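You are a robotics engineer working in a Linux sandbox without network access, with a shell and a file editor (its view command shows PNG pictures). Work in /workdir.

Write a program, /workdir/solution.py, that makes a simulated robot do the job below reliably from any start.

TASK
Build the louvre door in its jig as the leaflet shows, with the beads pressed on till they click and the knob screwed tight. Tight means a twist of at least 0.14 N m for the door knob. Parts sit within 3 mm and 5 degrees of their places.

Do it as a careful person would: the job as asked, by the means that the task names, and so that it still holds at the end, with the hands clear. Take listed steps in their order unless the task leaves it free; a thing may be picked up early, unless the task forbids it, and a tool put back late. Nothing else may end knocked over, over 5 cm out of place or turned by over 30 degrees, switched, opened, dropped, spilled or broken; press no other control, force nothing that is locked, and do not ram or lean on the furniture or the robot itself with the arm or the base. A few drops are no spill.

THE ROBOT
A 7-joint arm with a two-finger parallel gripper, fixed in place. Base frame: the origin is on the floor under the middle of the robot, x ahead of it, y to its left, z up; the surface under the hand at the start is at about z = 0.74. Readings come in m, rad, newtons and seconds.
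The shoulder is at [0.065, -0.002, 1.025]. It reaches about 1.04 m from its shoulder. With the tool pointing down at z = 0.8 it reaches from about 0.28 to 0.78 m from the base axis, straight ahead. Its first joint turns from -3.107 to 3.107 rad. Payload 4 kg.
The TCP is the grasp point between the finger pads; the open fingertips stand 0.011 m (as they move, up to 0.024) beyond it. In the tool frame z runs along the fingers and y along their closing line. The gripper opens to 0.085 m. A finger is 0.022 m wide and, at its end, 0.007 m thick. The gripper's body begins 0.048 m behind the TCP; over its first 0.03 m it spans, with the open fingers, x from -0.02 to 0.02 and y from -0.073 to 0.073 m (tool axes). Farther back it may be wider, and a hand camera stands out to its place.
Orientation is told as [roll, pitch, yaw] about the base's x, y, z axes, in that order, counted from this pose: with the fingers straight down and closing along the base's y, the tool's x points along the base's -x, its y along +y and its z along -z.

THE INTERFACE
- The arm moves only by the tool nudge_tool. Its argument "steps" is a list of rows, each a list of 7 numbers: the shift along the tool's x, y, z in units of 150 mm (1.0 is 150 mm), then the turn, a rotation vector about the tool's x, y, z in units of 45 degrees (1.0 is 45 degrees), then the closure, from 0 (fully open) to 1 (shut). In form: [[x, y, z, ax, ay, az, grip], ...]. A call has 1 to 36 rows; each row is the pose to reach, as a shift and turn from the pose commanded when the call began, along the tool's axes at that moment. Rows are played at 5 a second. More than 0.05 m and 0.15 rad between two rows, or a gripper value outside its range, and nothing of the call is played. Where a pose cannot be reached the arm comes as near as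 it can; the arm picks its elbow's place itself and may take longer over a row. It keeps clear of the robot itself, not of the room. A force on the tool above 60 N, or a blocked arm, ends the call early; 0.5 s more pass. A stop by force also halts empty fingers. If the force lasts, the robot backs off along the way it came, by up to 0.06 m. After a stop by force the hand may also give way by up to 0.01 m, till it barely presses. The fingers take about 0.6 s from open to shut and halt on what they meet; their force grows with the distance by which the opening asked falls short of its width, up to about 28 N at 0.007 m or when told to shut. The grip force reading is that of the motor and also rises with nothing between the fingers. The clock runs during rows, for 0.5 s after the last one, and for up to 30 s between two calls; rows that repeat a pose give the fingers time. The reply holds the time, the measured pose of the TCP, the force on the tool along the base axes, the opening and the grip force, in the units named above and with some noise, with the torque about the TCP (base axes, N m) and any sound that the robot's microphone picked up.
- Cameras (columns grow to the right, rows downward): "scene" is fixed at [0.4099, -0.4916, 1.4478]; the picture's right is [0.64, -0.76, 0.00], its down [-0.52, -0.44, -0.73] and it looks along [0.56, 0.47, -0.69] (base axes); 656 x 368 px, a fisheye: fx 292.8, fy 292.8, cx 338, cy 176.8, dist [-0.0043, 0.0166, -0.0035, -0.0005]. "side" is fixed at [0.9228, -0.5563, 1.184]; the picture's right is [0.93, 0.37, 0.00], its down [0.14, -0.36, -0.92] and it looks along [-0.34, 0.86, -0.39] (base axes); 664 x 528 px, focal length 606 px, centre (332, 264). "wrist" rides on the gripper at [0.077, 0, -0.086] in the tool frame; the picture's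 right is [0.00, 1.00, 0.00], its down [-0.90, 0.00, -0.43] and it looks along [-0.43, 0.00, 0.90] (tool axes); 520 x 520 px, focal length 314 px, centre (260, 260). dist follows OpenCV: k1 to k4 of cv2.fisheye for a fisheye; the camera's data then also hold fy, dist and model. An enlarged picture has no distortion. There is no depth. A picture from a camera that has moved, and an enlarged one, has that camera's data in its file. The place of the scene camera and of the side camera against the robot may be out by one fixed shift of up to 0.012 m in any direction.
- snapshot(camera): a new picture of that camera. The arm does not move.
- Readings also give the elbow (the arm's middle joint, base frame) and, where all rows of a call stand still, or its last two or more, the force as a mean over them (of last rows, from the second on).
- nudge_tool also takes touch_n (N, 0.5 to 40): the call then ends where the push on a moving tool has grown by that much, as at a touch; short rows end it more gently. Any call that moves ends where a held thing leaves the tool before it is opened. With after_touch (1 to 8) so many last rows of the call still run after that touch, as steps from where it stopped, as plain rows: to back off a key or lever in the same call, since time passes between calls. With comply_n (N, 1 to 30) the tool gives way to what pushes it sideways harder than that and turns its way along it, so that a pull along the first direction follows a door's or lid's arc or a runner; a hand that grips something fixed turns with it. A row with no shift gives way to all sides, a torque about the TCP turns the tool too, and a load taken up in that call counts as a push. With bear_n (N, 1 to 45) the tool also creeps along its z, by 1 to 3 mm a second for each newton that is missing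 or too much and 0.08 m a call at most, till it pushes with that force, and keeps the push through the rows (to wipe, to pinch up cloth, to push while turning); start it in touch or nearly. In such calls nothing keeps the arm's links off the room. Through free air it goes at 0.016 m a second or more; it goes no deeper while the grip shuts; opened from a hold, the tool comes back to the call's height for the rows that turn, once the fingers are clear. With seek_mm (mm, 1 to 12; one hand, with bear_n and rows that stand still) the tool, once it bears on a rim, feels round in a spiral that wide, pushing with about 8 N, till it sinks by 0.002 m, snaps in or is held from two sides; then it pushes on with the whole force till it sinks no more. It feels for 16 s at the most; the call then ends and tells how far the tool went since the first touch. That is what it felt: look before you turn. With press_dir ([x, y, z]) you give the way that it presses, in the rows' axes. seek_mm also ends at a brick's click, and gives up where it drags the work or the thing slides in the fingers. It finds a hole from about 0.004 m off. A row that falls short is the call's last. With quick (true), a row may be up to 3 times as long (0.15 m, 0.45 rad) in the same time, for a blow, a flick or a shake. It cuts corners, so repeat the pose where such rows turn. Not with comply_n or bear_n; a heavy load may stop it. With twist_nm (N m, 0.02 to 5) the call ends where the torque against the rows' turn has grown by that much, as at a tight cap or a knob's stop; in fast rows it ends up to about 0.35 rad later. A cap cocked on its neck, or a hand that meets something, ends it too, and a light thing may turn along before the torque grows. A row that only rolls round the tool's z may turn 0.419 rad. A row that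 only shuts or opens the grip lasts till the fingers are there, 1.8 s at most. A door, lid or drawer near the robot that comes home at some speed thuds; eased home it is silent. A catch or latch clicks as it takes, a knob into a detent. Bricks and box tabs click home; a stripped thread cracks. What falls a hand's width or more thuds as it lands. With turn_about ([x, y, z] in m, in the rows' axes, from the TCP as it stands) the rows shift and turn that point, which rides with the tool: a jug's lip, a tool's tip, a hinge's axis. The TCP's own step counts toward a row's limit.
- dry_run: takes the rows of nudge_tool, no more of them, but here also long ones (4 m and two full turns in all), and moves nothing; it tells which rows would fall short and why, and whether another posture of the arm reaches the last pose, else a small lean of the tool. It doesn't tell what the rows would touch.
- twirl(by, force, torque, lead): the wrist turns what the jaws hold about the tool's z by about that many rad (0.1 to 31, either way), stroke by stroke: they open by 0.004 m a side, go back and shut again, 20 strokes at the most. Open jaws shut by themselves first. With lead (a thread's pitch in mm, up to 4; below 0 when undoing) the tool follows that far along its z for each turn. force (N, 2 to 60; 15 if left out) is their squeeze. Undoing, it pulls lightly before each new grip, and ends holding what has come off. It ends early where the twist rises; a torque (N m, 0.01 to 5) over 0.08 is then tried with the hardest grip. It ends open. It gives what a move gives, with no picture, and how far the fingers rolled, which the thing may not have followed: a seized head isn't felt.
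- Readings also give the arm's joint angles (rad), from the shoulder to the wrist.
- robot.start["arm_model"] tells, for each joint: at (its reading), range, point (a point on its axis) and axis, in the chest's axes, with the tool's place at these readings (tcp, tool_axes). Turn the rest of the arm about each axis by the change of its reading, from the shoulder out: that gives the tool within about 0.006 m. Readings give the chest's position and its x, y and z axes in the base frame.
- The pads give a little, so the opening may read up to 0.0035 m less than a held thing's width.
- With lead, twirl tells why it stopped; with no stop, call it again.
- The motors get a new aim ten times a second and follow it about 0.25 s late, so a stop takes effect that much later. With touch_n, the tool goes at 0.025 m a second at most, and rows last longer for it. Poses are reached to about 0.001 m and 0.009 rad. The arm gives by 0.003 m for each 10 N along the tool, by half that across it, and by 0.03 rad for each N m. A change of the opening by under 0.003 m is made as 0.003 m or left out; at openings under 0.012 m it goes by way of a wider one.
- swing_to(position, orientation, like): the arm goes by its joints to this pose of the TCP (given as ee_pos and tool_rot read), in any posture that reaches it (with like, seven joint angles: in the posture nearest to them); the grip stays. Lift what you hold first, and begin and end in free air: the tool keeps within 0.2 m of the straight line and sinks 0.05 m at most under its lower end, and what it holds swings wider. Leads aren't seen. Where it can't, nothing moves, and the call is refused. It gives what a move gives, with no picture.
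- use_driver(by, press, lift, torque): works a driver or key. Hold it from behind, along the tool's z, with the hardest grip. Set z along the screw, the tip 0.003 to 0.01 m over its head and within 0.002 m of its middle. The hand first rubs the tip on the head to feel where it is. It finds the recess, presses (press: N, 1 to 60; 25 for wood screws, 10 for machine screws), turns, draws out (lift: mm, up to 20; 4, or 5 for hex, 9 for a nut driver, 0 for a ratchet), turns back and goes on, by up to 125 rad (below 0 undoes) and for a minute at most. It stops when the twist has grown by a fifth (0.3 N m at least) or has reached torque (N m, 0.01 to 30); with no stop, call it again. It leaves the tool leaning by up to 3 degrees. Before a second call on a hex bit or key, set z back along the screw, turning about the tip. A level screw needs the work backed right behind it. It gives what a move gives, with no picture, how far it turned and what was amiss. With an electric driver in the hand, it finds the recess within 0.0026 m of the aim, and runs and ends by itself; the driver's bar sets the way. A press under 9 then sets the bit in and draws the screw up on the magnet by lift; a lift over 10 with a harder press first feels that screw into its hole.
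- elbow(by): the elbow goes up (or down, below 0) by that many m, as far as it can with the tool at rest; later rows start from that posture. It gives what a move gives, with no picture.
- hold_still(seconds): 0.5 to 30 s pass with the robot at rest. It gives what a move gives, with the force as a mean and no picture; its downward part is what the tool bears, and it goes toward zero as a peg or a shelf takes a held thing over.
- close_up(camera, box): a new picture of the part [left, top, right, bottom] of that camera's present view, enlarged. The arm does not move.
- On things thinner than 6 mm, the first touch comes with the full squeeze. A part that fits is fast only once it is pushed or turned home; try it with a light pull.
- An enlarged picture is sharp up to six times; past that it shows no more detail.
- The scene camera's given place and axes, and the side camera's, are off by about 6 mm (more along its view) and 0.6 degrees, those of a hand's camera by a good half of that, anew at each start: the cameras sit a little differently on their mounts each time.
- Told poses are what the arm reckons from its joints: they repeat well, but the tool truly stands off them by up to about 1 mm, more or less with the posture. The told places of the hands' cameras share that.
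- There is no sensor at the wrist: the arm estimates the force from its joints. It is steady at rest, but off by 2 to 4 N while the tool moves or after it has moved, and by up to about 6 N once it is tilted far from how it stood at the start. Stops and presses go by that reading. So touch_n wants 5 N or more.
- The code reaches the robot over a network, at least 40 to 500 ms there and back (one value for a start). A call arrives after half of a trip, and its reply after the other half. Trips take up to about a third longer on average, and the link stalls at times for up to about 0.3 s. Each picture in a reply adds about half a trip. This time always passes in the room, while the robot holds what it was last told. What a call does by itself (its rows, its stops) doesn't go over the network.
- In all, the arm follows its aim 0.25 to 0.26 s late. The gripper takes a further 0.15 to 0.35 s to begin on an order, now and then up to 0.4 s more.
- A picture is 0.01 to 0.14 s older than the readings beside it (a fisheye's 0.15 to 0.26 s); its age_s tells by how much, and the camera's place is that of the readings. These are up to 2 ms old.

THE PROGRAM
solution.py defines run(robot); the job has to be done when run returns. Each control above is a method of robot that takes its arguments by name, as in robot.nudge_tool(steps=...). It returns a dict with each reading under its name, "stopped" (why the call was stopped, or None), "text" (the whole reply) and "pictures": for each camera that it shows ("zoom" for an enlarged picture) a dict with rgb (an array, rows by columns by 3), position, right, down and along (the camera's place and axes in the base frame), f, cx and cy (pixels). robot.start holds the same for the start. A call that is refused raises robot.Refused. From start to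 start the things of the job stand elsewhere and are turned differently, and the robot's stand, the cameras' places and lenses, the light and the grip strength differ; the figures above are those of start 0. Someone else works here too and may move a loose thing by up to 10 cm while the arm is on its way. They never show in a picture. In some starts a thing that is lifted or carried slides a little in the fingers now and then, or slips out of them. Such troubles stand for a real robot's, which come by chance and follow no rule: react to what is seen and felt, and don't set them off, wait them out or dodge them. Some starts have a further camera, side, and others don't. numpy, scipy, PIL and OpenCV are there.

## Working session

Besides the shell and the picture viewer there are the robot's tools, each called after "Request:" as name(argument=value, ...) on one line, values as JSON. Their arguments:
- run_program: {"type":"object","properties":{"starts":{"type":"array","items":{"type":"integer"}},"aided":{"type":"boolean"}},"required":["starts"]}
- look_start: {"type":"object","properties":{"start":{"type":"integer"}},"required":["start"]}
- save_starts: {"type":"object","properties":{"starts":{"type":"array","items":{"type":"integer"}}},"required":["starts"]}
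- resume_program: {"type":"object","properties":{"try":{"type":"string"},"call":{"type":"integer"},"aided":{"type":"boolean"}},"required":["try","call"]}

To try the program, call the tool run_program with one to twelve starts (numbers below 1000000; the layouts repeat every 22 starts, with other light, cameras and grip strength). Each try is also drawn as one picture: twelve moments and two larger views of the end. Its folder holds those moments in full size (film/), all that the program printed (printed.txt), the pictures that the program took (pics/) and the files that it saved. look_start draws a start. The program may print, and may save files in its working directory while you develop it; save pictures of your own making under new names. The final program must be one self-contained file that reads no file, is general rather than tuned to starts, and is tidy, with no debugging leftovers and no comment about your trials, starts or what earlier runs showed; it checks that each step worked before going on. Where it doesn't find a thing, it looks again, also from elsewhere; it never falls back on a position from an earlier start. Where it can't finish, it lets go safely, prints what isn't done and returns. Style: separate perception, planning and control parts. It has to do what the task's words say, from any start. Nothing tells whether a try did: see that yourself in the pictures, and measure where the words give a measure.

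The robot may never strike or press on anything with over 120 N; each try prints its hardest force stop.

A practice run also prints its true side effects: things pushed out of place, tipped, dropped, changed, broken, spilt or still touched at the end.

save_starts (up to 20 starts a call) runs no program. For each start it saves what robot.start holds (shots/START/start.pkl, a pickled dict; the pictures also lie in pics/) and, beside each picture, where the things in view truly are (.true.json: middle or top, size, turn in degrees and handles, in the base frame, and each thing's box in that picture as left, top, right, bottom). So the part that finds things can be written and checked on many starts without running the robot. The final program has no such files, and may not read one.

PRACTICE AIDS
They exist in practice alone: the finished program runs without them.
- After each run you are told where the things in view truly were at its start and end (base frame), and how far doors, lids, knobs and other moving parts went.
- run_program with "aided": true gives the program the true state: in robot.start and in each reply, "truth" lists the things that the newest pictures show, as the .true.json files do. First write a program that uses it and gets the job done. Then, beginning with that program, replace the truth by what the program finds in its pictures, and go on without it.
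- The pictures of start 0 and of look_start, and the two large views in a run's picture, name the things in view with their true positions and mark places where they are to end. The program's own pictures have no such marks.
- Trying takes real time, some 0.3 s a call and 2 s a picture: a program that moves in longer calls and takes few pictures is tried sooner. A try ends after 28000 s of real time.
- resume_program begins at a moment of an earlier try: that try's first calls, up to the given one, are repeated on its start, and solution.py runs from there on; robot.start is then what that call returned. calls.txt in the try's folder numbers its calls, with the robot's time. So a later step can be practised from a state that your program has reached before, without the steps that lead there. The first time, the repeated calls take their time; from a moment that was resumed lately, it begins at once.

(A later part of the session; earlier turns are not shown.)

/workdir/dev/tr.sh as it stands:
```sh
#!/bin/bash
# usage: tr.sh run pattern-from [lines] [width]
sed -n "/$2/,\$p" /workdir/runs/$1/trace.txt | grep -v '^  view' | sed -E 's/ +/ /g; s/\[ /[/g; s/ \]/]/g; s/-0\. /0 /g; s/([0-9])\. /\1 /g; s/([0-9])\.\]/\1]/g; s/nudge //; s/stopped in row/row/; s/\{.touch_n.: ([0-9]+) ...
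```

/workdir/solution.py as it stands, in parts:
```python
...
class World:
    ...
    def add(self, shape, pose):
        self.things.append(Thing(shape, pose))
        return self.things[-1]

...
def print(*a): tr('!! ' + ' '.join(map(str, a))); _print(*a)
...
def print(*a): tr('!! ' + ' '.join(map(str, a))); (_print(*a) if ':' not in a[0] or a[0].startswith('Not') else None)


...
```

```bash
cd /workdir && for s in 200 148 210; do dev/tr.sh 049_start$s '== forced drag' 16 170 | sed -E "s/'press_dir': \[[^]]*\]//"; done
```

```text
== forced drag
 DRAG rail [15 857 796 0 -25 -0] -> [18 776 795 0 -10 0]
 #73 n=4 F=[-1.6 -0.6 -1.4] gap=0.0 | err=[-0.1 0.3 0.3 0 -0.1 0.3]
 #74 n=6 F=[-1.4 -1.5 0] gap=0.0 | err=[-0.3 0.4 0.4 0.3 0.1 -0.3]
 #75 n=14 T6 F=[-0.3 -1.3 0.5] gap=0.0 row 12: TOUCH' | err=[5.1 -0.2 -10.4 0 0 0.2]
 #76 n=10 {'bear_n': np.float64(9.03), } F=[4.1 -1.3 8] gap=0.0 | err=[3.7 1.7 1.5 -0.2 0.9 
 #77 n=11 {'bear_n': np.float64(9.03), } F=[-0.3 -1.7 6.2] gap=0.0 | err=[-5.4 -1.9 6.5 0 -0.
 #78 n=6 F=[-0.5 -1.6 -1.2] gap=0.0 | err=[-2.2 -0.3 5.3 0.1 -0.3 -0.1]
 #79 n=4 F=[-0.4 -1.4 -2.7] gap=0.0 | err=[-0.4 0.2 -1 0.1 -0.3 -0.1]
 LEAVE dragged [14 866 740 -130 -124 -62]
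 #80 n=6 F=[-1 -0.6 -1.5] gap=0.0 | err=[-1 -0.1 -0.3 -0.1 -0.1 0.1]
 fit54 rail v[26] d=[-2.03 -0.25 -0.01 0 0 -0.13] sup=0.95/0.69 n=169
 LEAVE seen [13 893 740 -139 -115 -73]
== 2 left rail
 #82 n=24 F=[-0.5 -0.4 0.5] gap=0.0 | err=[2.2 0.9 -0.2 -0.1 0.3 0.1]
 #83 n=3 F=[0.1 0 1.6] gap=0.0 | err=[0.2 0 1.2 -0.1 -0.2 0.1]
== forced drag
 DRAG rail [9 900 796 0 -35 -0] -> [12 815 796 0 -20 -0]
 #69 n=4 F=[-1.2 0.5 -2.5] gap=0.0 | err=[-0.1 0 0.1 -0.1 0.1 0.2]
 #70 n=7 F=[-0.2 -0.2 -1.5] gap=0.0 | err=[-0.1 0.6 0 0 -0.2 -0]
 #71 n=14 T6 F=[-0.4 0.4 -1.5] gap=0.0 row 13: TOUCH' | err=[6.3 0.5 -8.4 0 0.4 -0]
 #72 n=10 {'bear_n': 9, } F=[2.6 -2.1 11.6] gap=0.0 | err=[3.1 2.5 1.7 -0.1 0.8 0.3]
 #73 n=11 {'bear_n': 9, } F=[4.1 -0.8 8.3] gap=0.0 | err=[0.8 -0.2 0.3 -0.1 0.2 -0.1]
 #74 n=11 {'bear_n': 9, } F=[4.8 1.2 8.1] gap=0.0 | err=[-1 -2.2 -0.5 0.2 0 -0.2]
 #75 n=10 {'bear_n': 9, } F=[4 -0.7 6.9] gap=0.0 | err=[-0.1 0.2 0.5 0.1 -0.2 0.1]
 #76 n=6 F=[-1.4 -0.4 -1.6] gap=0.0 | err=[-6.1 0 8.4 0 -0.8 0]
 #77 n=5 F=[-1.6 -0.3 -3] gap=0.0 | err=[0.8 -0.2 -0.2 0.2 0.1 -0.1]
 LEAVE dragged [15 866 740 169 -61 -81]
 #78 n=6 F=[-0.9 -0.8 -1.2] gap=0.0 | err=[0.2 0.1 0.1 -0.3 0.1 -0.1]
 fit54 rail v[26] d=[0.14 -1 -0.03 0 0 0.33] sup=0.94/0.89 n=180
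 LEAVE seen [15 857 740 180 -10 -48]
== 2 left rail
== forced drag
 DRAG rail [16 982 792 0 -60 -0] -> [15 895 796 0 -35 -0]
 #75 n=4 F=[1.3 0.2 -1.3] gap=0.0 | err=[0.5 -0.2 -0.5 0 0 -0.2]
 #76 n=11 F=[1.4 0.1 -1.7] gap=0.0 | err=[0.8 -1.2 0.1 0 -0.1 -0.2]
 #77 n=3 F=[1 -1 -1.7] gap=0.0 | err=[0.1 0.9 -0.5 0.2 0 0.3]
 #78 n=14 T6 F=[1.6 -1 -0.3] gap=0.0 row 13: TOUCH' | err=[10.9 -0.1 -5.7 0.2 0.4 0.3]
 #79 n=8 {'bear_n': 9, } F=[2.9 -0.8 8.2] gap=0.0 | err=[2.4 0.1 3.4 0.3 1.3 -0.2]
 #80 n=9 {'bear_n': 9, } F=[3.1 -1.2 9.3] gap=0.0 | err=[0.8 0.4 0.6 0 0.4 0.3]
 #81 n=8 {'bear_n': 9, } F=[1.7 -0.5 8.9] gap=0.0 | err=[-0.5 -1 -0.9 0 -0.3 -0.2]
 #82 n=8 {'bear_n': 9, } F=[2.3 -0.4 9.2] gap=0.0 | err=[0.1 0.2 0.3 -0.3 0.2 0.3]
 #83 n=8 {'bear_n': 9, } F=[4.6 0.6 8.3] gap=0.0 | err=[-0.1 -0.1 0.4 0.3 -0.2 -0.3]
 #84 n=8 {'bear_n': 9, } F=[4.3 0.3 7.5] gap=0.0 | err=[0.2 -0.8 0.4 0.2 0 -0.1]
 #85 n=6 F=[0 -0.4 -1] gap=0.0 | err=[-11.5 1.1 8.1 -0.2 -1.3 0.1]
 #86 n=5 F=[1.3 -1.2 -0.8] gap=0.0 | err=[0.4 0.1 1 -0.2 -0.2 0.1]
 LEAVE dragged [15 910 740 174 47 -118]
 #87 n=7 F=[0.4 -0.7 -0.3] gap=0.0 | err=[0.4 -1.2 0.3 -0.4 0.1 -0]
```

```bash
cd /workdir && cp -r dev/src tmp/src_049 && sed -n 40,260p dev/src/20_perception.py; cat dev/src/24_scene.py
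```

```text
        return materials(self)

    def pixels(self, local):
        return self.focal * local[..., :2] / np.maximum(local[..., 2:], 5) + self.centre

    def rays(self, pixels):
        """The points at a depth of 1 that these pixels see, in the camera's frame."""
        return np.concatenate([(pixels - self.centre) / self.focal, np.ones((*pixels.shape[:-1], 1))], axis=-1)

    def project(self, points):
        return self.pixels(apply(inv(self.pose), points))

    def scale(self, points):
        """Pixels per millimetre at these points."""
        return self.focal / np.maximum(apply(inv(self.pose), points)[..., 2], 5)

    def sample(self, pixels, image=None, border=0):
        flat = np.asarray(pixels, np.float32).reshape(-1, pixels.shape[-2], 2)
        image = self.rgb.astype(np.float32) if image is None else image
        values = cv2.remap(image, flat, None, cv2.INTER_LINEAR, borderValue=(border,) * 4)
        return values.reshape(pixels.shape[:-1] + image.shape[2:])

    def silhouette(self, corners, margin=0.0):
        """The mask of a convex solid, as far as that lies in front of the camera, widened by a margin in millimetres."""
        local, mask = apply(inv(self.pose), corners), np.zeros_like(self.hidden)
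        front, back = local[local[:, 2] >= 20, None], local[local[:, 2] < 20]
        if len(front):
            cuts = front + (back - front) * (front[..., 2:] - 20) / (front[..., 2:] - back[:, 2:])
            widening = margin and 1 + margin * self.focal / front[..., 2].mean()
            self.paint(mask, self.pixels(np.vstack([front[:, 0], *cuts])), widening)
        return mask

    def covered(self, screens=()):
        """The mask of the pixels that the hand or these things take up."""
        solids = [apply(thing.pose, solid) for thing in screens for solid in thing.shape.solids]
        return np.max([self.hidden, *(self.silhouette(solid, 0.8) for solid in solids)], axis=0)

    @staticmethod
    def paint(mask, pixels, margin=0):
        hull = cv2.convexHull(np.clip(pixels, -30000, 30000).round().astype(np.int32))
        cv2.fillConvexPoly(mask, hull, 1)
        if margin:
            cv2.polylines(mask, [hull], True, 1, int(min(2 * margin + 1, 200)))


# ---- materials and the plan view -----------------------------------------------------

def log_colour(view):
    red, green, blue = cv2.split(np.log(cv2.GaussianBlur(view.rgb.astype(np.float32), (0, 0), 0.7) + 6))
    return np.dstack([red - green, blue - green, green])


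def floor_colour(views):
    """The median colour of the better lit floor round the robot's stand, which tells the cast of the light."""
    colours, near_stand = [], grid(span(-300, 300, 5), span(-300, 300, 5), [TABLE_Z])
    for view in views:
        pixels = view.project(near_stand[norm(near_stand[:, :2]) < 300])[None]
        colours.append(view.sample(pixels, log_colour(view))[view.sample(pixels, view.hidden, 1) == 0])
    colours = np.vstack(colours)
    return np.median(colours[colours[:, 2] >= np.percentile(colours[:, 2], 60)], axis=0)


def greens(view):
    """The picture's colours, and the mask of those that are green like the table top."""
    colours = log_colour(view)
    warm, blue, light = np.moveaxis(colours - view.optics.floor_colour, 2, 0)
    return colours, (warm < -0.14) & (blue < 0.09) & (light > -1.2) & (view.hidden == 0)


def table_colour(views):
    """The median colour of the table top, or None where too little of it shows."""
    green = np.vstack([colours[mask][::7] for colours, mask in map(greens, views)])
    return np.median(green, axis=0) if len(green) > 1500 else None


def materials(view):
    """For each material, how much each pixel looks like it (0 to 1)."""
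    reference, own = view.optics.table_colour.copy(), table_colour([view])
    if own is not None:
        reference[2] = own[2]
    warm, blue, light = cv2.split((log_colour(view) - reference).astype(np.float32))
    yellow = warm - blue + 0.2 * ramp(view.rgb[..., 0].astype(np.float32), 245, 253) * ramp(blue, 0.02, -0.03)
    bright, burnt_out = ramp(light, -0.2, 0.02), ramp(view.rgb[..., :2].min(2).astype(np.float32), 243, 252)
    return {'table': ramp(warm, 0.17, 0.09) * ramp(abs(blue), 0.15, 0.09) * ramp(light, -1.2, -0.9),
            'wood': np.maximum(ramp(yellow, 0.28, 0.38) * bright, burnt_out),
            'walnut': ramp(warm, 0.17, 0.27) * ramp(light, 0.05, -0.08) * ramp(blue, -0.2, -0.1),
            'steel': ramp(blue, 0.1, 0.16) * ramp(warm, 0.32, 0.25),
            'brass': ramp(blue, -0.25, -0.38) * ramp(light, -0.3, 0),
            'paper': ramp(yellow, 0.36, 0.3) * ramp(warm, 0.1, 0.17) * bright,
            'pine': np.maximum(ramp(yellow, 0.28, 0.38) * np.maximum(bright, ramp(blue, -0.15, -0.25)), burnt_out),
            'dark wood': ramp(warm, 0.14, 0.24) * ramp(light, 0.05, -0.15)}


class PlanView:
    """The materials that some pictures show in a level plane, seen as from straight above."""

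    CELL = 2.0

    def __init__(self, views, height, low, high, screens=()):
        self.origin = np.asarray(low[:2], float)
        xs, ys = (np.arange(a, b, self.CELL) for a, b in zip(low[:2], high[:2]))
        weights = np.zeros((len(ys), len(xs)), np.float32)
        self.layers = collections.defaultdict(lambda: np.zeros_like(weights))
        for view in views:
            covered, eye = view.covered(screens), view.pose[:3, 3]
            for strip in (slice(row, row + 100) for row in range(0, len(ys), 100)):
                points = np.concatenate(np.meshgrid(xs, ys[strip], height), axis=2)
                pixels, steepness = view.project(points), (eye[2] - height) / norm(points - eye)
                weight = (view.sample(pixels, covered, 1) == 0) * (steepness > 0.5) * steepness ** 12
                weights[strip] += weight
                for name, shares in view.materials.items():
                    self.layers[name][strip] += weight * view.sample(pixels, shares)
        for layer in self.layers.values():
            layer /= np.maximum(weights, 1e-9)

    def cells(self, points):
        return (np.asarray(points)[..., :2] - self.origin) / self.CELL

    def places(self, mask, stride=2):
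        return np.argwhere(mask[::stride, ::stride])[:, ::-1] * stride * self.CELL + self.origin

    def erase(self, thing, margin=2):
        """Takes a thing that is already known out of the plan."""
        mask = np.zeros_like(self.layers['table'], np.uint8)
        View.paint(mask, self.cells(apply(thing.pose, box(*zip(thing.shape.low, thing.shape.high)))), margin / self.CELL)
        for name in ('wood', 'brass', 'paper', 'pine') + (() if thing.shape is REST else ('walnut',)):
            self.layers[name][mask > 0] = 0

    def scores(self, pattern, places, yaws):
        """How well the pattern matches at each yaw (rows) and place (columns)."""
        result = np.zeros((len(yaws), len(places)), np.float32)
        cells = self.cells(places).astype(np.float32)
        for row, yaw in zip(result, yaws):
            axes = turn(z=yaw)[:2, :2] / self.CELL
            for layer, weight, points in pattern.zones:
                where = cells[:, None] + (points @ axes.T).astype(np.float32)
                row += weight * cv2.remap(self.layers[layer], where, None, cv2.INTER_LINEAR).mean(1)
        return result

    def refine(self, pattern, place, yaw, step):
        """The best (score, level pose at the table's height) near this place and yaw."""
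        places, yaws = place + grid(span(-5, 5, 1), span(-5, 5, 1)), yaw + np.linspace(-step, step, 9)
        scores = self.scores(pattern, places, yaws)
        row, column = np.unravel_index(scores.argmax(), scores.shape)
        return scores.max(), shift(*places[column], TABLE_Z) @ turn(z=yaws[row])

    def find(self, pattern, count, within):
        """The best matches of a pattern as (score, pose)."""
        layer, _, points = pattern.zones[0]
        places = self.places(within & (cv2.blur(self.layers[layer], (pattern.blur, pattern.blur)) > 0.15))[:30000]
        step = min(pattern.period, np.degrees(5 / norm(points).max()))
        yaws = np.arange(0, pattern.period, step)
        if not len(places):
            return []
        scores, found = self.scores(pattern, places, yaws), []
        while len(found) < count and scores.max() > 0.7 * pattern.least:
            left, matches = scores.max(0), []
            for _ in range(12):
                best = left.argmax()
                matches.append(self.refine(pattern, places[best], yaws[scores[:, best].argmax()], step))
                left[norm(places - places[best]) < 10] = 0
            score, pose = max(matches, key=lambda match: match[0])
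            if score < pattern.least:
                break
            found.append((score, pose))
            local = apply(inv(pose), np.c_[places, np.full(len(places), TABLE_Z)])[:, :2]
            scores[:, (abs(local) < abs(points).max(0) + 10).all(1)] = 0
        return found


class Pattern:
    """How a thing looks from above: zones of (layer, weight, points), the first of them its body."""

    def __init__(self, height, period, least, blur, *zones):
        self.height, self.period, self.least, self.blur, self.zones = height, period, least, blur, zones


def bar_pattern(layer, height, length, width, least):
    """A bar of this half length and half width with something else around it."""
    along, across = span(6 - length, length - 6, 12), span(4 - width, width - 4, 12)
    return Pattern(height, 180, least, 5, (layer, 0.6, grid(along, across)),
                   (layer, 0.4, grid((4 - length, length - 4), across)),
                   (layer, -0.5, grid(along, (-width - 6, width + 6))),
                   (layer, -0.5, grid((-length - 7, length + 7), across)))


def ring(radius, count=12, centres=((0, 0),)):
    angles = np.arange(count) * 2 * np.pi / count
    return np.vstack([centre + radius * np.c_[np.cos(angles), np.sin(angles)] for centre in np.asarray(centres)])


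JIG_PATTERN = Pattern(15, 180, 0.5, 15, ('steel', 0.5, grid(span(-110, 110, 28), span(-58, 58, 29))),
                      ('steel', 0.5, np.vstack([grid(span(-120, 120, 30), (-120, 120)), grid((-178, 178), span(-60, 60, 20))])),
                      ('steel', -1, np.vstack([grid(span(-120, 120, 30), (-73, 73)), grid((-126, 126), span(-60, 60, 20))])))
STILE_PATTERN = bar_pattern('wood', 26, 168, 20, 0.55)
RAIL_PATTERN = bar_pattern('wood', 30, 110, 21, 0.55)
BEAD_PATTERN = bar_pattern('walnut', 17, 125, 12, 0.5)
RACK_PATTERN = Pattern(41, 180, 0.55, 15, ('wood', 0.3, grid(span(-40, 40, 20), RACK_Y)),
                       ('wood', 0.8, grid((-69, 69), RACK_Y)), ('wood', -0.8, grid((-69, 69), RACK_Y[1:] - 13)),
                       ('wood', -0.4, grid((-79, 79), RACK_Y)))
BLOCK_PATTERN = Pattern(18, 90, 0.6, 9, ('wood', 0.6, np.vstack([ring(8, 4), ring(18, 4), ring(28, 4), box(28, 28, 0)[::2, :2]])),
                        ('wood', 0.4, np.vstack([grid((-29, 29), (-6, 6)), grid((-6, 6), (-29, 29))])),
                        ('wood', -1, np.vstack([grid((-36, 36), span(-28, 28, 14)), grid(span(-28, 28, 14), (-36, 36))])))
REST_PATTERN = Pattern(10, 180, 0.35, 15, ('pine', 0.5, grid(span(-60, 60, 15), span(-36, 36, 8))),
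                       ('pine', 0.6, grid((-63, 63), span(-36, 36, 8))), ('pine', -0.6, grid((-71, 71), span(-36, 36, 8))),
                       ('table', -0.8, grid(span(-60, 60, 20), span(-37, 37, 18))),
                       ('table', 0.4, grid(span(-60, 60, 20), (-47, 47))))
KNOB_PATTERN = Pattern(24, 30, 0.36, 3, ('wood', 0.5, np.vstack([ring(5), ring(12)])), ('brass', 0.6, ring(11)),
                       ('wood', -0.7, ring(22, 24)), ('paper', -1, ring(30, 24)))
LEAFLET_PATTERN = Pattern(0, 360, 0.55, 3, ('paper', 0.8, grid(span(-200, 200, 16), [5])),
                          ('paper', -0.8, grid(span(-200, 200, 16), [-5])),
                          ('paper', 0.2, grid((-204, 204), (4, 8))), ('paper', -0.2, grid((-222, 222), (0, 4))))
PATTERNS = {KNOB_STILE: STILE_PATTERN, PLAIN_STILE: STILE_PATTERN, RAIL: RAIL_PATTERN, BEAD: BEAD_PATTERN,
            KNOB: KNOB_PATTERN, RACK: RACK_PATTERN, BLOCK: BLOCK_PATTERN, REST: REST_PATTERN}
# ---- finding the things on the table -------------------------------------------------

def table_outline(views):
    """The corners of the table top."""
    plan = PlanView(views, TABLE_Z, (-500, -1300), (1400, 1300))
    green = cv2.morphologyEx((plan.layers['table'] > 0.7).astype(np.uint8), cv2.MORPH_OPEN, np.ones((5, 5)))
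    count, labels, stats, _ = cv2.connectedComponentsWithStats(cv2.dilate(green, np.ones((9, 9))))
    if count < 2:
        raise Setback('the table is not in view')
    top = plan.places((labels == 1 + stats[1:, cv2.CC_STAT_AREA].argmax()) & (green > 0))
    return cv2.boxPoints(cv2.minAreaRect(top.astype(np.float32))).astype(float)


def search(views, pattern, count, table, known=(), near=None, radius=300):
    """Level poses at which these pictures show the pattern on the table, leaving out what is known."""
    low, high = table.min(0) - 40, table.max(0) + 40
    if near is not None:
        low, high = near[:2] - radius, near[:2] + radius
    plan = PlanView(views, TABLE_Z + pattern.height, low, high, [t for t in known if t.shape is LEAFLET])
    within = np.zeros_like(plan.layers['table'], np.uint8)
    View.paint(within, plan.cells(table + 0.06 * (table.mean(0) - table)))
    for thing in known:
        if thing.shape is not LEAFLET:
            plan.erase(thing)
    return [pose for _, pose in plan.find(pattern, count, within > 0)]


def has_gone(view, thing):
    """Whether the picture shows bare table where this part was lying."""
    pattern = PATTERNS[thing.shape]
    points = apply(thing.pose, np.pad(pattern.zones[0][2], ((0, 0), (0, 1))))
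    points[:, 2] = TABLE_Z + pattern.height
    pixels = view.project(points)[None]
    return np.mean(view.sample(pixels, view.materials['table']) * (view.sample(pixels, view.hidden, 1) == 0)) > 0.12


def shows_table(view):
    """Whether the green table top shows in the middle third of the picture."""
    return np.array_split(greens(view)[1], 3, axis=1)[1].mean() > 0.06


def clutter(views, table, known):
    """Places on the table that are neither bare nor taken up by a known thing."""
    taken = True
    for view in views:
        plan = PlanView([view], TABLE_Z, table.min(0), table.max(0))
        taken &= plan.layers['table'] < 0.5
    places = plan.places(cv2.erode(taken.astype(np.uint8), np.ones((5, 5))), 4)
    for thing in known:
        local = apply(inv(thing.pose), np.c_[places, np.full(len(places), TABLE_Z)])
        places = places[((local < thing.shape.low - 12) | (local > thing.shape.high + 12))[:, :2].any(1)]
    return places


def ways_to_lie(shape, pose):
    """What a part may be that a pattern has found at this level pose."""
    if shape in STILES:
        return [Thing(stile, pose @ shift(x) @ turn(z=yaw)) for stile in STILES for yaw in (0, 180) for x in range(-20, 21, 8)]
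    if shape is BEAD:
        return [Thing(shape, pose @ shift(0, 4 * sin(roll), z - 12) @ turn(x=roll))
                for z, roll in ((12, 0), (7, 0), (7, BEAD_ROLL), (7, -BEAD_ROLL))]
    if shape in (KNOB, BLOCK):
        return [Thing(shape, pose @ shift(x, y)) for x, y in ((0, 0), *ring(4, 4))]
    return [Thing(shape, pose)]
```

```bash
cd /workdir && cat dev/src/26_stray.py; python3 dev/build.py; python3 -m pyflakes solution.py 2>&1 | head; awk 'length>130' solution.py | wc -l; grep -n -i -E 'open\(|pickle|truth|TODO|debug|start [0-9]' solution.py
```

```text
# ---- finding a part that may lie anyhow ----------------------------------------------

DIRECTIONS = 12                         # into how many classes the directions of edges are sorted


def render(view, things):
    """For each pixel: how deep the table or these things lie along the view, and a colour for the face seen there."""
    rays = view.rays(np.dstack(np.indices(view.hidden.shape)[::-1]))
    depth = (view.pose[2, 3] - TABLE_Z) / np.maximum(-rays @ view.pose[2, :3], 0.1)
    faces, palette = np.zeros(rays.shape, np.float32), np.random.default_rng(0)
    for thing in things:
        camera = inv(thing.pose) @ view.pose
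        for piece, planes in zip(thing.shape.pieces, thing.shape.planes):
            where = np.nonzero(view.silhouette(apply(thing.pose, piece)))
            slopes = rays[where] @ (planes[:, :3] @ camera[:3, :3]).T
            entries = np.where(slopes < 0, (planes @ camera[:, 3]) / np.maximum(-slopes, 1e-9), 0)
            nearer = entries.max(1) < depth[where] - 0.2
            where = where[0][nearer], where[1][nearer]
            depth[where] = entries.max(1)[nearer]
            faces[where] = (palette.uniform(0, 255, 3) + 90 * planes[:, :3])[entries.argmax(1)[nearer]]
    return np.float32(depth * (view.hidden == 0)), faces


def direction_class(vectors):
    return np.round(np.arctan2(vectors[..., 1], vectors[..., 0]) / np.pi * DIRECTIONS).astype(int) % DIRECTIONS


def thin_edges(image):
    """For each pixel: the strength of the edge through it, or 0, and that edge's direction."""
    smooth = cv2.GaussianBlur(image, (0, 0), 1)
    slopes = np.stack([cv2.Sobel(smooth, -1, 1, 0), cv2.Sobel(smooth, -1, 0, 1)], axis=-1)
    slope = np.take_along_axis(slopes, norm(slopes).argmax(2)[..., None, None], 2)[:, :, 0]
    ridges = cv2.Canny(*(np.int16(16 * slope[..., k]) for k in range(2)), 50, 50, L2gradient=True) > 0
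    return ridges * norm(norm(slopes)) / (80 + abs(smooth).mean(2) / 2), slope[..., ::-1] * np.float32((1, -1))


def edge_distances(edges, classes):
    """For each class of direction and each pixel, the distance (quarter pixels) to such an edge."""
    alike = [edges & ((classes - k + 1) % DIRECTIONS < 3) for k in range(DIRECTIONS)]
    return np.array([4 * np.minimum(cv2.distanceTransform(np.uint8(~mask), cv2.DIST_L2, 3), 63) for mask in alike], np.uint8)


def attitudes(angles):
    return Rotation.from_euler('ZYX', angles, degrees=True)


class Sketch:
    """A part taken as a plain bar along x with an oblong or round section; the knob as a ball.

    A placing of it is six numbers: its middle's position, its yaw, its pitch and its roll.
    """

    def __init__(self, shape):
        corners = np.vstack(shape.solids)
        self.round, self.ball = shape in (PEG, KNOB), shape is KNOB
        self.frame = shift(z=20 if self.ball else corners[:, 2].max() / 2) @ turn(y=-90 * self.round)
        self.size = np.full(3, 15.0) if self.ball else apply(inv(self.frame), corners).max(0)
        # Rows of the outline: how far a point lies along the axis, over the end and aside; then the same for its tangent.
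        half = [(0, x, y, 0, -y, x) for x, y in ring(1, 20)[:10]] if self.ball else (
            [(x, 0, 1, 1, 0, 0) for x in np.linspace(-0.95, 0.95, 8)] + [(1, 0.7, y, 0, 0, 1) for y in (-0.5, 0, 0.5)])
        self.rim = np.vstack([half, np.negative(half)])
        self.inside = self.rim[::2, :3] * (0.9, 0.6, 0.6)

    def spans(self, centres, axes, eye):
        """For each placing, how its outline reaches along the axis, over an end and aside when seen from the eye."""
        def farthest(directions):
            local = np.einsum('nij,ni->nj', axes, directions) * (self.ball, 1, 1)
            local = local / (norm(local)[:, None] + 1e-9) if self.round else np.sign(local)
            return np.einsum('nij,nj->ni', axes, local * self.size)

        across = np.cross(axes[..., 0], centres - eye)
        return np.stack([self.size[0] * axes[..., 0], farthest(np.cross(centres - eye, across)), farthest(across)], axis=1)


class Clues:
    """The edges within some area that the known things do not account for in a picture, and where it has a part's colour."""

    def __init__(self, view, shape, known, within):
        self.view = view
        view.depth, faces = render(view, known)
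        expected, directions = thin_edges(faces)
        accounted = edge_distances(expected > 0.2, direction_class(directions))
        self.strength, self.directions = thin_edges(view.rgb.astype(np.float32))
        classes = direction_class(self.directions)
        spots = apply(view.pose, view.rays(np.dstack(np.indices(classes.shape)[::-1])) * view.depth[..., None])
        in_area = within(spots) & (view.covered([thing for thing in known if thing.shape is LEAFLET]) == 0)
        self.strength *= in_area & (np.take_along_axis(accounted, classes[None], 0)[0] > 8)
        self.distances = [edge_distances(self.strength > least, classes) for least in (0.3, 0.8)]
        shares = materials(view)
        self.colour = np.maximum(shares['pine'], 0.6 * shares['dark wood'])
        if shape in (PEG, BEAD, KNOB):
            self.colour = cv2.dilate(shares['brass'], np.ones((9, 9))) if shape is KNOB else shares['dark wood']

    def guesses(self, sketch, count, random):
        """Placings that would each account for a bit of edge."""
        weights = np.minimum(self.strength, 1.5).astype(float) * cv2.dilate(self.colour, np.ones((5, 5))) + 1e-9
        rows, columns = np.unravel_index(random.choice(weights.size, count, p=weights.ravel() / weights.sum()), weights.shape)
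        rays = self.view.rays(np.c_[columns, rows])
        points = apply(self.view.pose, rays * (self.view.depth[rows, columns] - random.uniform(0, 45, count))[:, None])
        across = np.cross(rays, np.c_[self.directions[rows, columns], np.zeros(count)]) @ self.view.pose[:3, :3].T
        angles = np.c_[heading(across.T) + 90 + random.normal(0, 2, count),
                       random.normal(0, 1, count) * random.choice((0, 6, 2000 / sketch.size[0]), count, p=(0.4, 0.4, 0.2)),
                       random.choice((0, 90), count) + random.normal(0, 30, count) * random.integers(2, size=count)]
        sides = np.c_[random.uniform(-1, 1, count), random.choice((-1, 1), (count, 2))] * sketch.size
        return np.c_[points + attitudes(angles).apply(sides), angles]

    def scores(self, sketch, centres, axes, tolerance):
        """For each placing: the share of its outline in view, and the share that is borne out."""
        view, count = self.view, len(sketch.rim)
        spans = sketch.spans(centres, axes, view.pose[:3, 3]) @ view.pose[:3, :3]
        points = apply(inv(view.pose), centres)[:, None] + np.vstack([sketch.rim[:, :3], sketch.inside]) @ spans
        pixels = view.pixels(points)
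        columns, rows = np.moveaxis(np.clip(pixels.round(), 0, len(view.depth) - 1).astype(int), 2, 0)
        seen = points[..., 2] < view.depth[rows, columns] + 2 + tolerance
        classes = direction_class(view.pixels(points[:, :count] + 0.1 * sketch.rim[:, 3:] @ spans) - pixels[:, :count])
        spread = 4 + 4 * tolerance * view.scale(centres)[:, None]
        edges = sum(ramp(distances[classes, rows[:, :count], columns[:, :count]], spread, 0) for distances in self.distances) / 2
        colour = (self.colour[rows, columns] * seen)[:, count:].sum(1) / (seen[:, count:].sum(1) + 0.1)
        return seen[:, :count].mean(1), (edges * seen[:, :count]).mean(1) * (0.2 + 0.8 * colour)


def spread_out(placings, cell, most):
    """The placings without those that come after the first few in their cell of space."""
    counts, kept = collections.Counter(), []
    for key in map(tuple, (placings[:, :3] / cell).round().tolist()):
        counts[key] += 1
        kept.append(counts[key] <= most)
    return placings[kept]


ROLLS = [turn(x=roll) for roll in range(0, 360, 30)]
LOOKALIKES = {**dict.fromkeys(STILES, [roll @ turn(z=yaw) for roll in ROLLS for yaw in (0, 180)]),
              RAIL: ROLLS, BEAD: ROLLS, SLAT: ROLLS[:6], PEG: ROLLS[:1],
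              KNOB: [turn(), turn(z=180), *(roll @ turn(z=90) for roll in ROLLS)]}
PROPPED = [roll @ turn(z=tilt) for roll in ROLLS for tilt in (45, 135)]     # a knob that leans on something


class Hunt:
    """The search for a part in some pictures, among the known things.

    `seats` are poses in slots and holes, into which it may have slid; `within` tells which points are worth a look.
    """

    def __init__(self, views, shape, known, seats, within):
        self.views, self.shape, self.known, self.seats, self.sketch = views, shape, known, seats, Sketch(shape)
        self.clues = [Clues(view, shape, known, within) for view in views]
        self.surface, self.random = shape.surface(), np.random.default_rng(0)

    def scores(self, centres, axes, tolerance):
        batches = [slice(first, first + 2000) for first in range(0, len(centres), 2000)]
        seen, borne_out = np.hstack([np.sum([clue.scores(self.sketch, centres[batch], axes[batch], tolerance)
                                             for clue in self.clues], axis=0) for batch in batches])
        return borne_out / (seen + 1.5) * (centres[:, 2] > TABLE_Z - tolerance)

    def score(self, pose):
        pose = pose @ self.sketch.frame
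        return self.scores(pose[None, :3, 3], pose[None, :3, :3], 1)[0]

    def likeliest(self):
        """Rough poses at a few places, the best first, found by varying the better of many guesses again and again."""
        placings = np.vstack([clue.guesses(self.sketch, 5000, self.random) for clue in self.clues])
        for tolerance, each in ((6, 80), (5, 60), (4, 40), (3, 30), (2.5, 20), (2, 12), (1.5, 8), (1.2, 6), (1, 4), (1, 1)):
            placings = placings[np.argsort(-self.scores(placings[:, :3], attitudes(placings[:, 3:]).as_matrix(), tolerance))]
            best = spread_out(spread_out(placings, 1.5 * tolerance, 1), 50, each)[:5 * each]
            placings = np.vstack([best, self.varied(best[np.arange(8000) % len(best)], tolerance)])
        if self.sketch.ball:
            best[:, 3:] = 0, -90, 0
        poses = [frame(placing[:3], attitudes(placing[3:]).as_matrix()) @ inv(self.sketch.frame) for placing in best]
        return sorted(poses + self.seats, key=self.score, reverse=True)

    def varied(self, placings, tolerance):
        steps = self.random.normal(0, tolerance, placings.shape) * self.random.integers(2, size=placings.shape)
        swing = np.degrees(1 / self.sketch.size[0])
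        return placings + np.c_[attitudes(placings[:, 3:] * (1, 1, 0)).apply(steps[:, :3] * (2, 0.5, 1)),
                                steps[:, 3:] * (0.7 * swing, 1.5 * swing, 5)]

    def fits(self, pose):
        """Exact poses near a rough one, for each way of lying that has much the same outline."""
        middle, swing = self.sketch.frame, 3 if self.sketch.ball else np.degrees(2.5 / self.sketch.size[0])
        whole = Shape(self.shape.name, self.shape.pieces, self.shape.spots, self.shape.notches)
        freedom = (2, 2, 2, 0.01 if self.sketch.round else 6, swing, swing)
        propped = self.sketch.ball and clearance(apply(pose, [middle[:3, 3]]), self.known, floor=0) < 19
        return [Fit(self.views, whole, pose @ middle @ other @ inv(middle), freedom, 5 if self.sketch.ball else 3.5, pivot=middle)
                for other in LOOKALIKES[self.shape] + (PROPPED if propped else [])]

    def find(self):
        """The best (merit, pose)."""
        best = (0, None)
        for pose in self.likeliest()[:4]:
            if self.score(pose) < best[0] - 1.05:
                break
            for fit in self.fits(pose):
                seated = any(Thing(self.shape, fit.pose).aligned_with(seat, 20, 20) for seat in self.seats)
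                room = clearance(apply(fit.pose, self.surface), self.known)
                doubt = 0 if seated else ramp(room, -1.5, -12) + ramp(room, 2.5, 25)
                evidence = min(4 * self.score(fit.pose), 0.6) if self.sketch.ball else self.score(fit.pose)
                merit = evidence + fit.support() + 0.3 * fit.support(NOTCH, SPOT) - 0.4 * doubt
                if merit > best[0]:
                    best = merit, self.tidied(fit.pose, room)
        return best

    def tidied(self, pose, room):
        """A round part is so turned that its y is level; a part that all but rests flat on something is taken to do so."""
        if self.sketch.ball and pose[2, 2] > 0.97 and abs(room) < 5:
            return shift(*apply(pose, self.shape.middle)[:2], pose[2, 3] - room - 9 * norm(pose[2, :2]))
        pose, middle = pose @ turn(z=heading(pose[2]) if self.sketch.round else 0), shift(*self.shape.middle)
        flat = pose @ middle @ turn(*np.degrees(np.cross(pose[2, :3].round(), pose[2, :3]))) @ inv(middle)
        body = apply(flat, self.surface)
        lifts = [lift for lift in np.arange(-2, 2.1, 0.25) if 0 <= clearance(body + (0, 0, lift), self.known) < 0.3]
        return shift(z=lifts[0]) @ flat if lifts and norm(body - apply(pose, self.surface)).max() < 1.6 else pose
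built 2223 lines
python3.13: No module named pyflakes
0
```

```bash
cd /workdir && python3 - <<'E'
import ast,re,collections
s=open('solution.py').read(); t=ast.parse(s)
names=set()
for n in ast.walk(t):
    if isinstance(n,(ast.FunctionDef,ast.ClassDef)): names.add(n.name)
    if isinstance(n,ast.Name) and isinstance(n.ctx,ast.Store): names.add(n.id)
    if isinstance(n,ast.Attribute) and isinstance(n.ctx,ast.Store): names.add(n.attr)
    if isinstance(n,ast.alias): names.add((n.asname or n.name))
    if isinstance(n,ast.arg): names.add(n.arg)
c=collections.Counter(re.findall(r'\w+',s))
print([n for n in names if c[n]<2])
E
cp solution.py tmp/solution_final2.py; tail -5 solution.py; md5sum solution.py
```

```text
['run']
        return ending


def run(robot):
    Builder(robot).build()
509198af11340e011af7fbcd4fd059fd  solution.py
```

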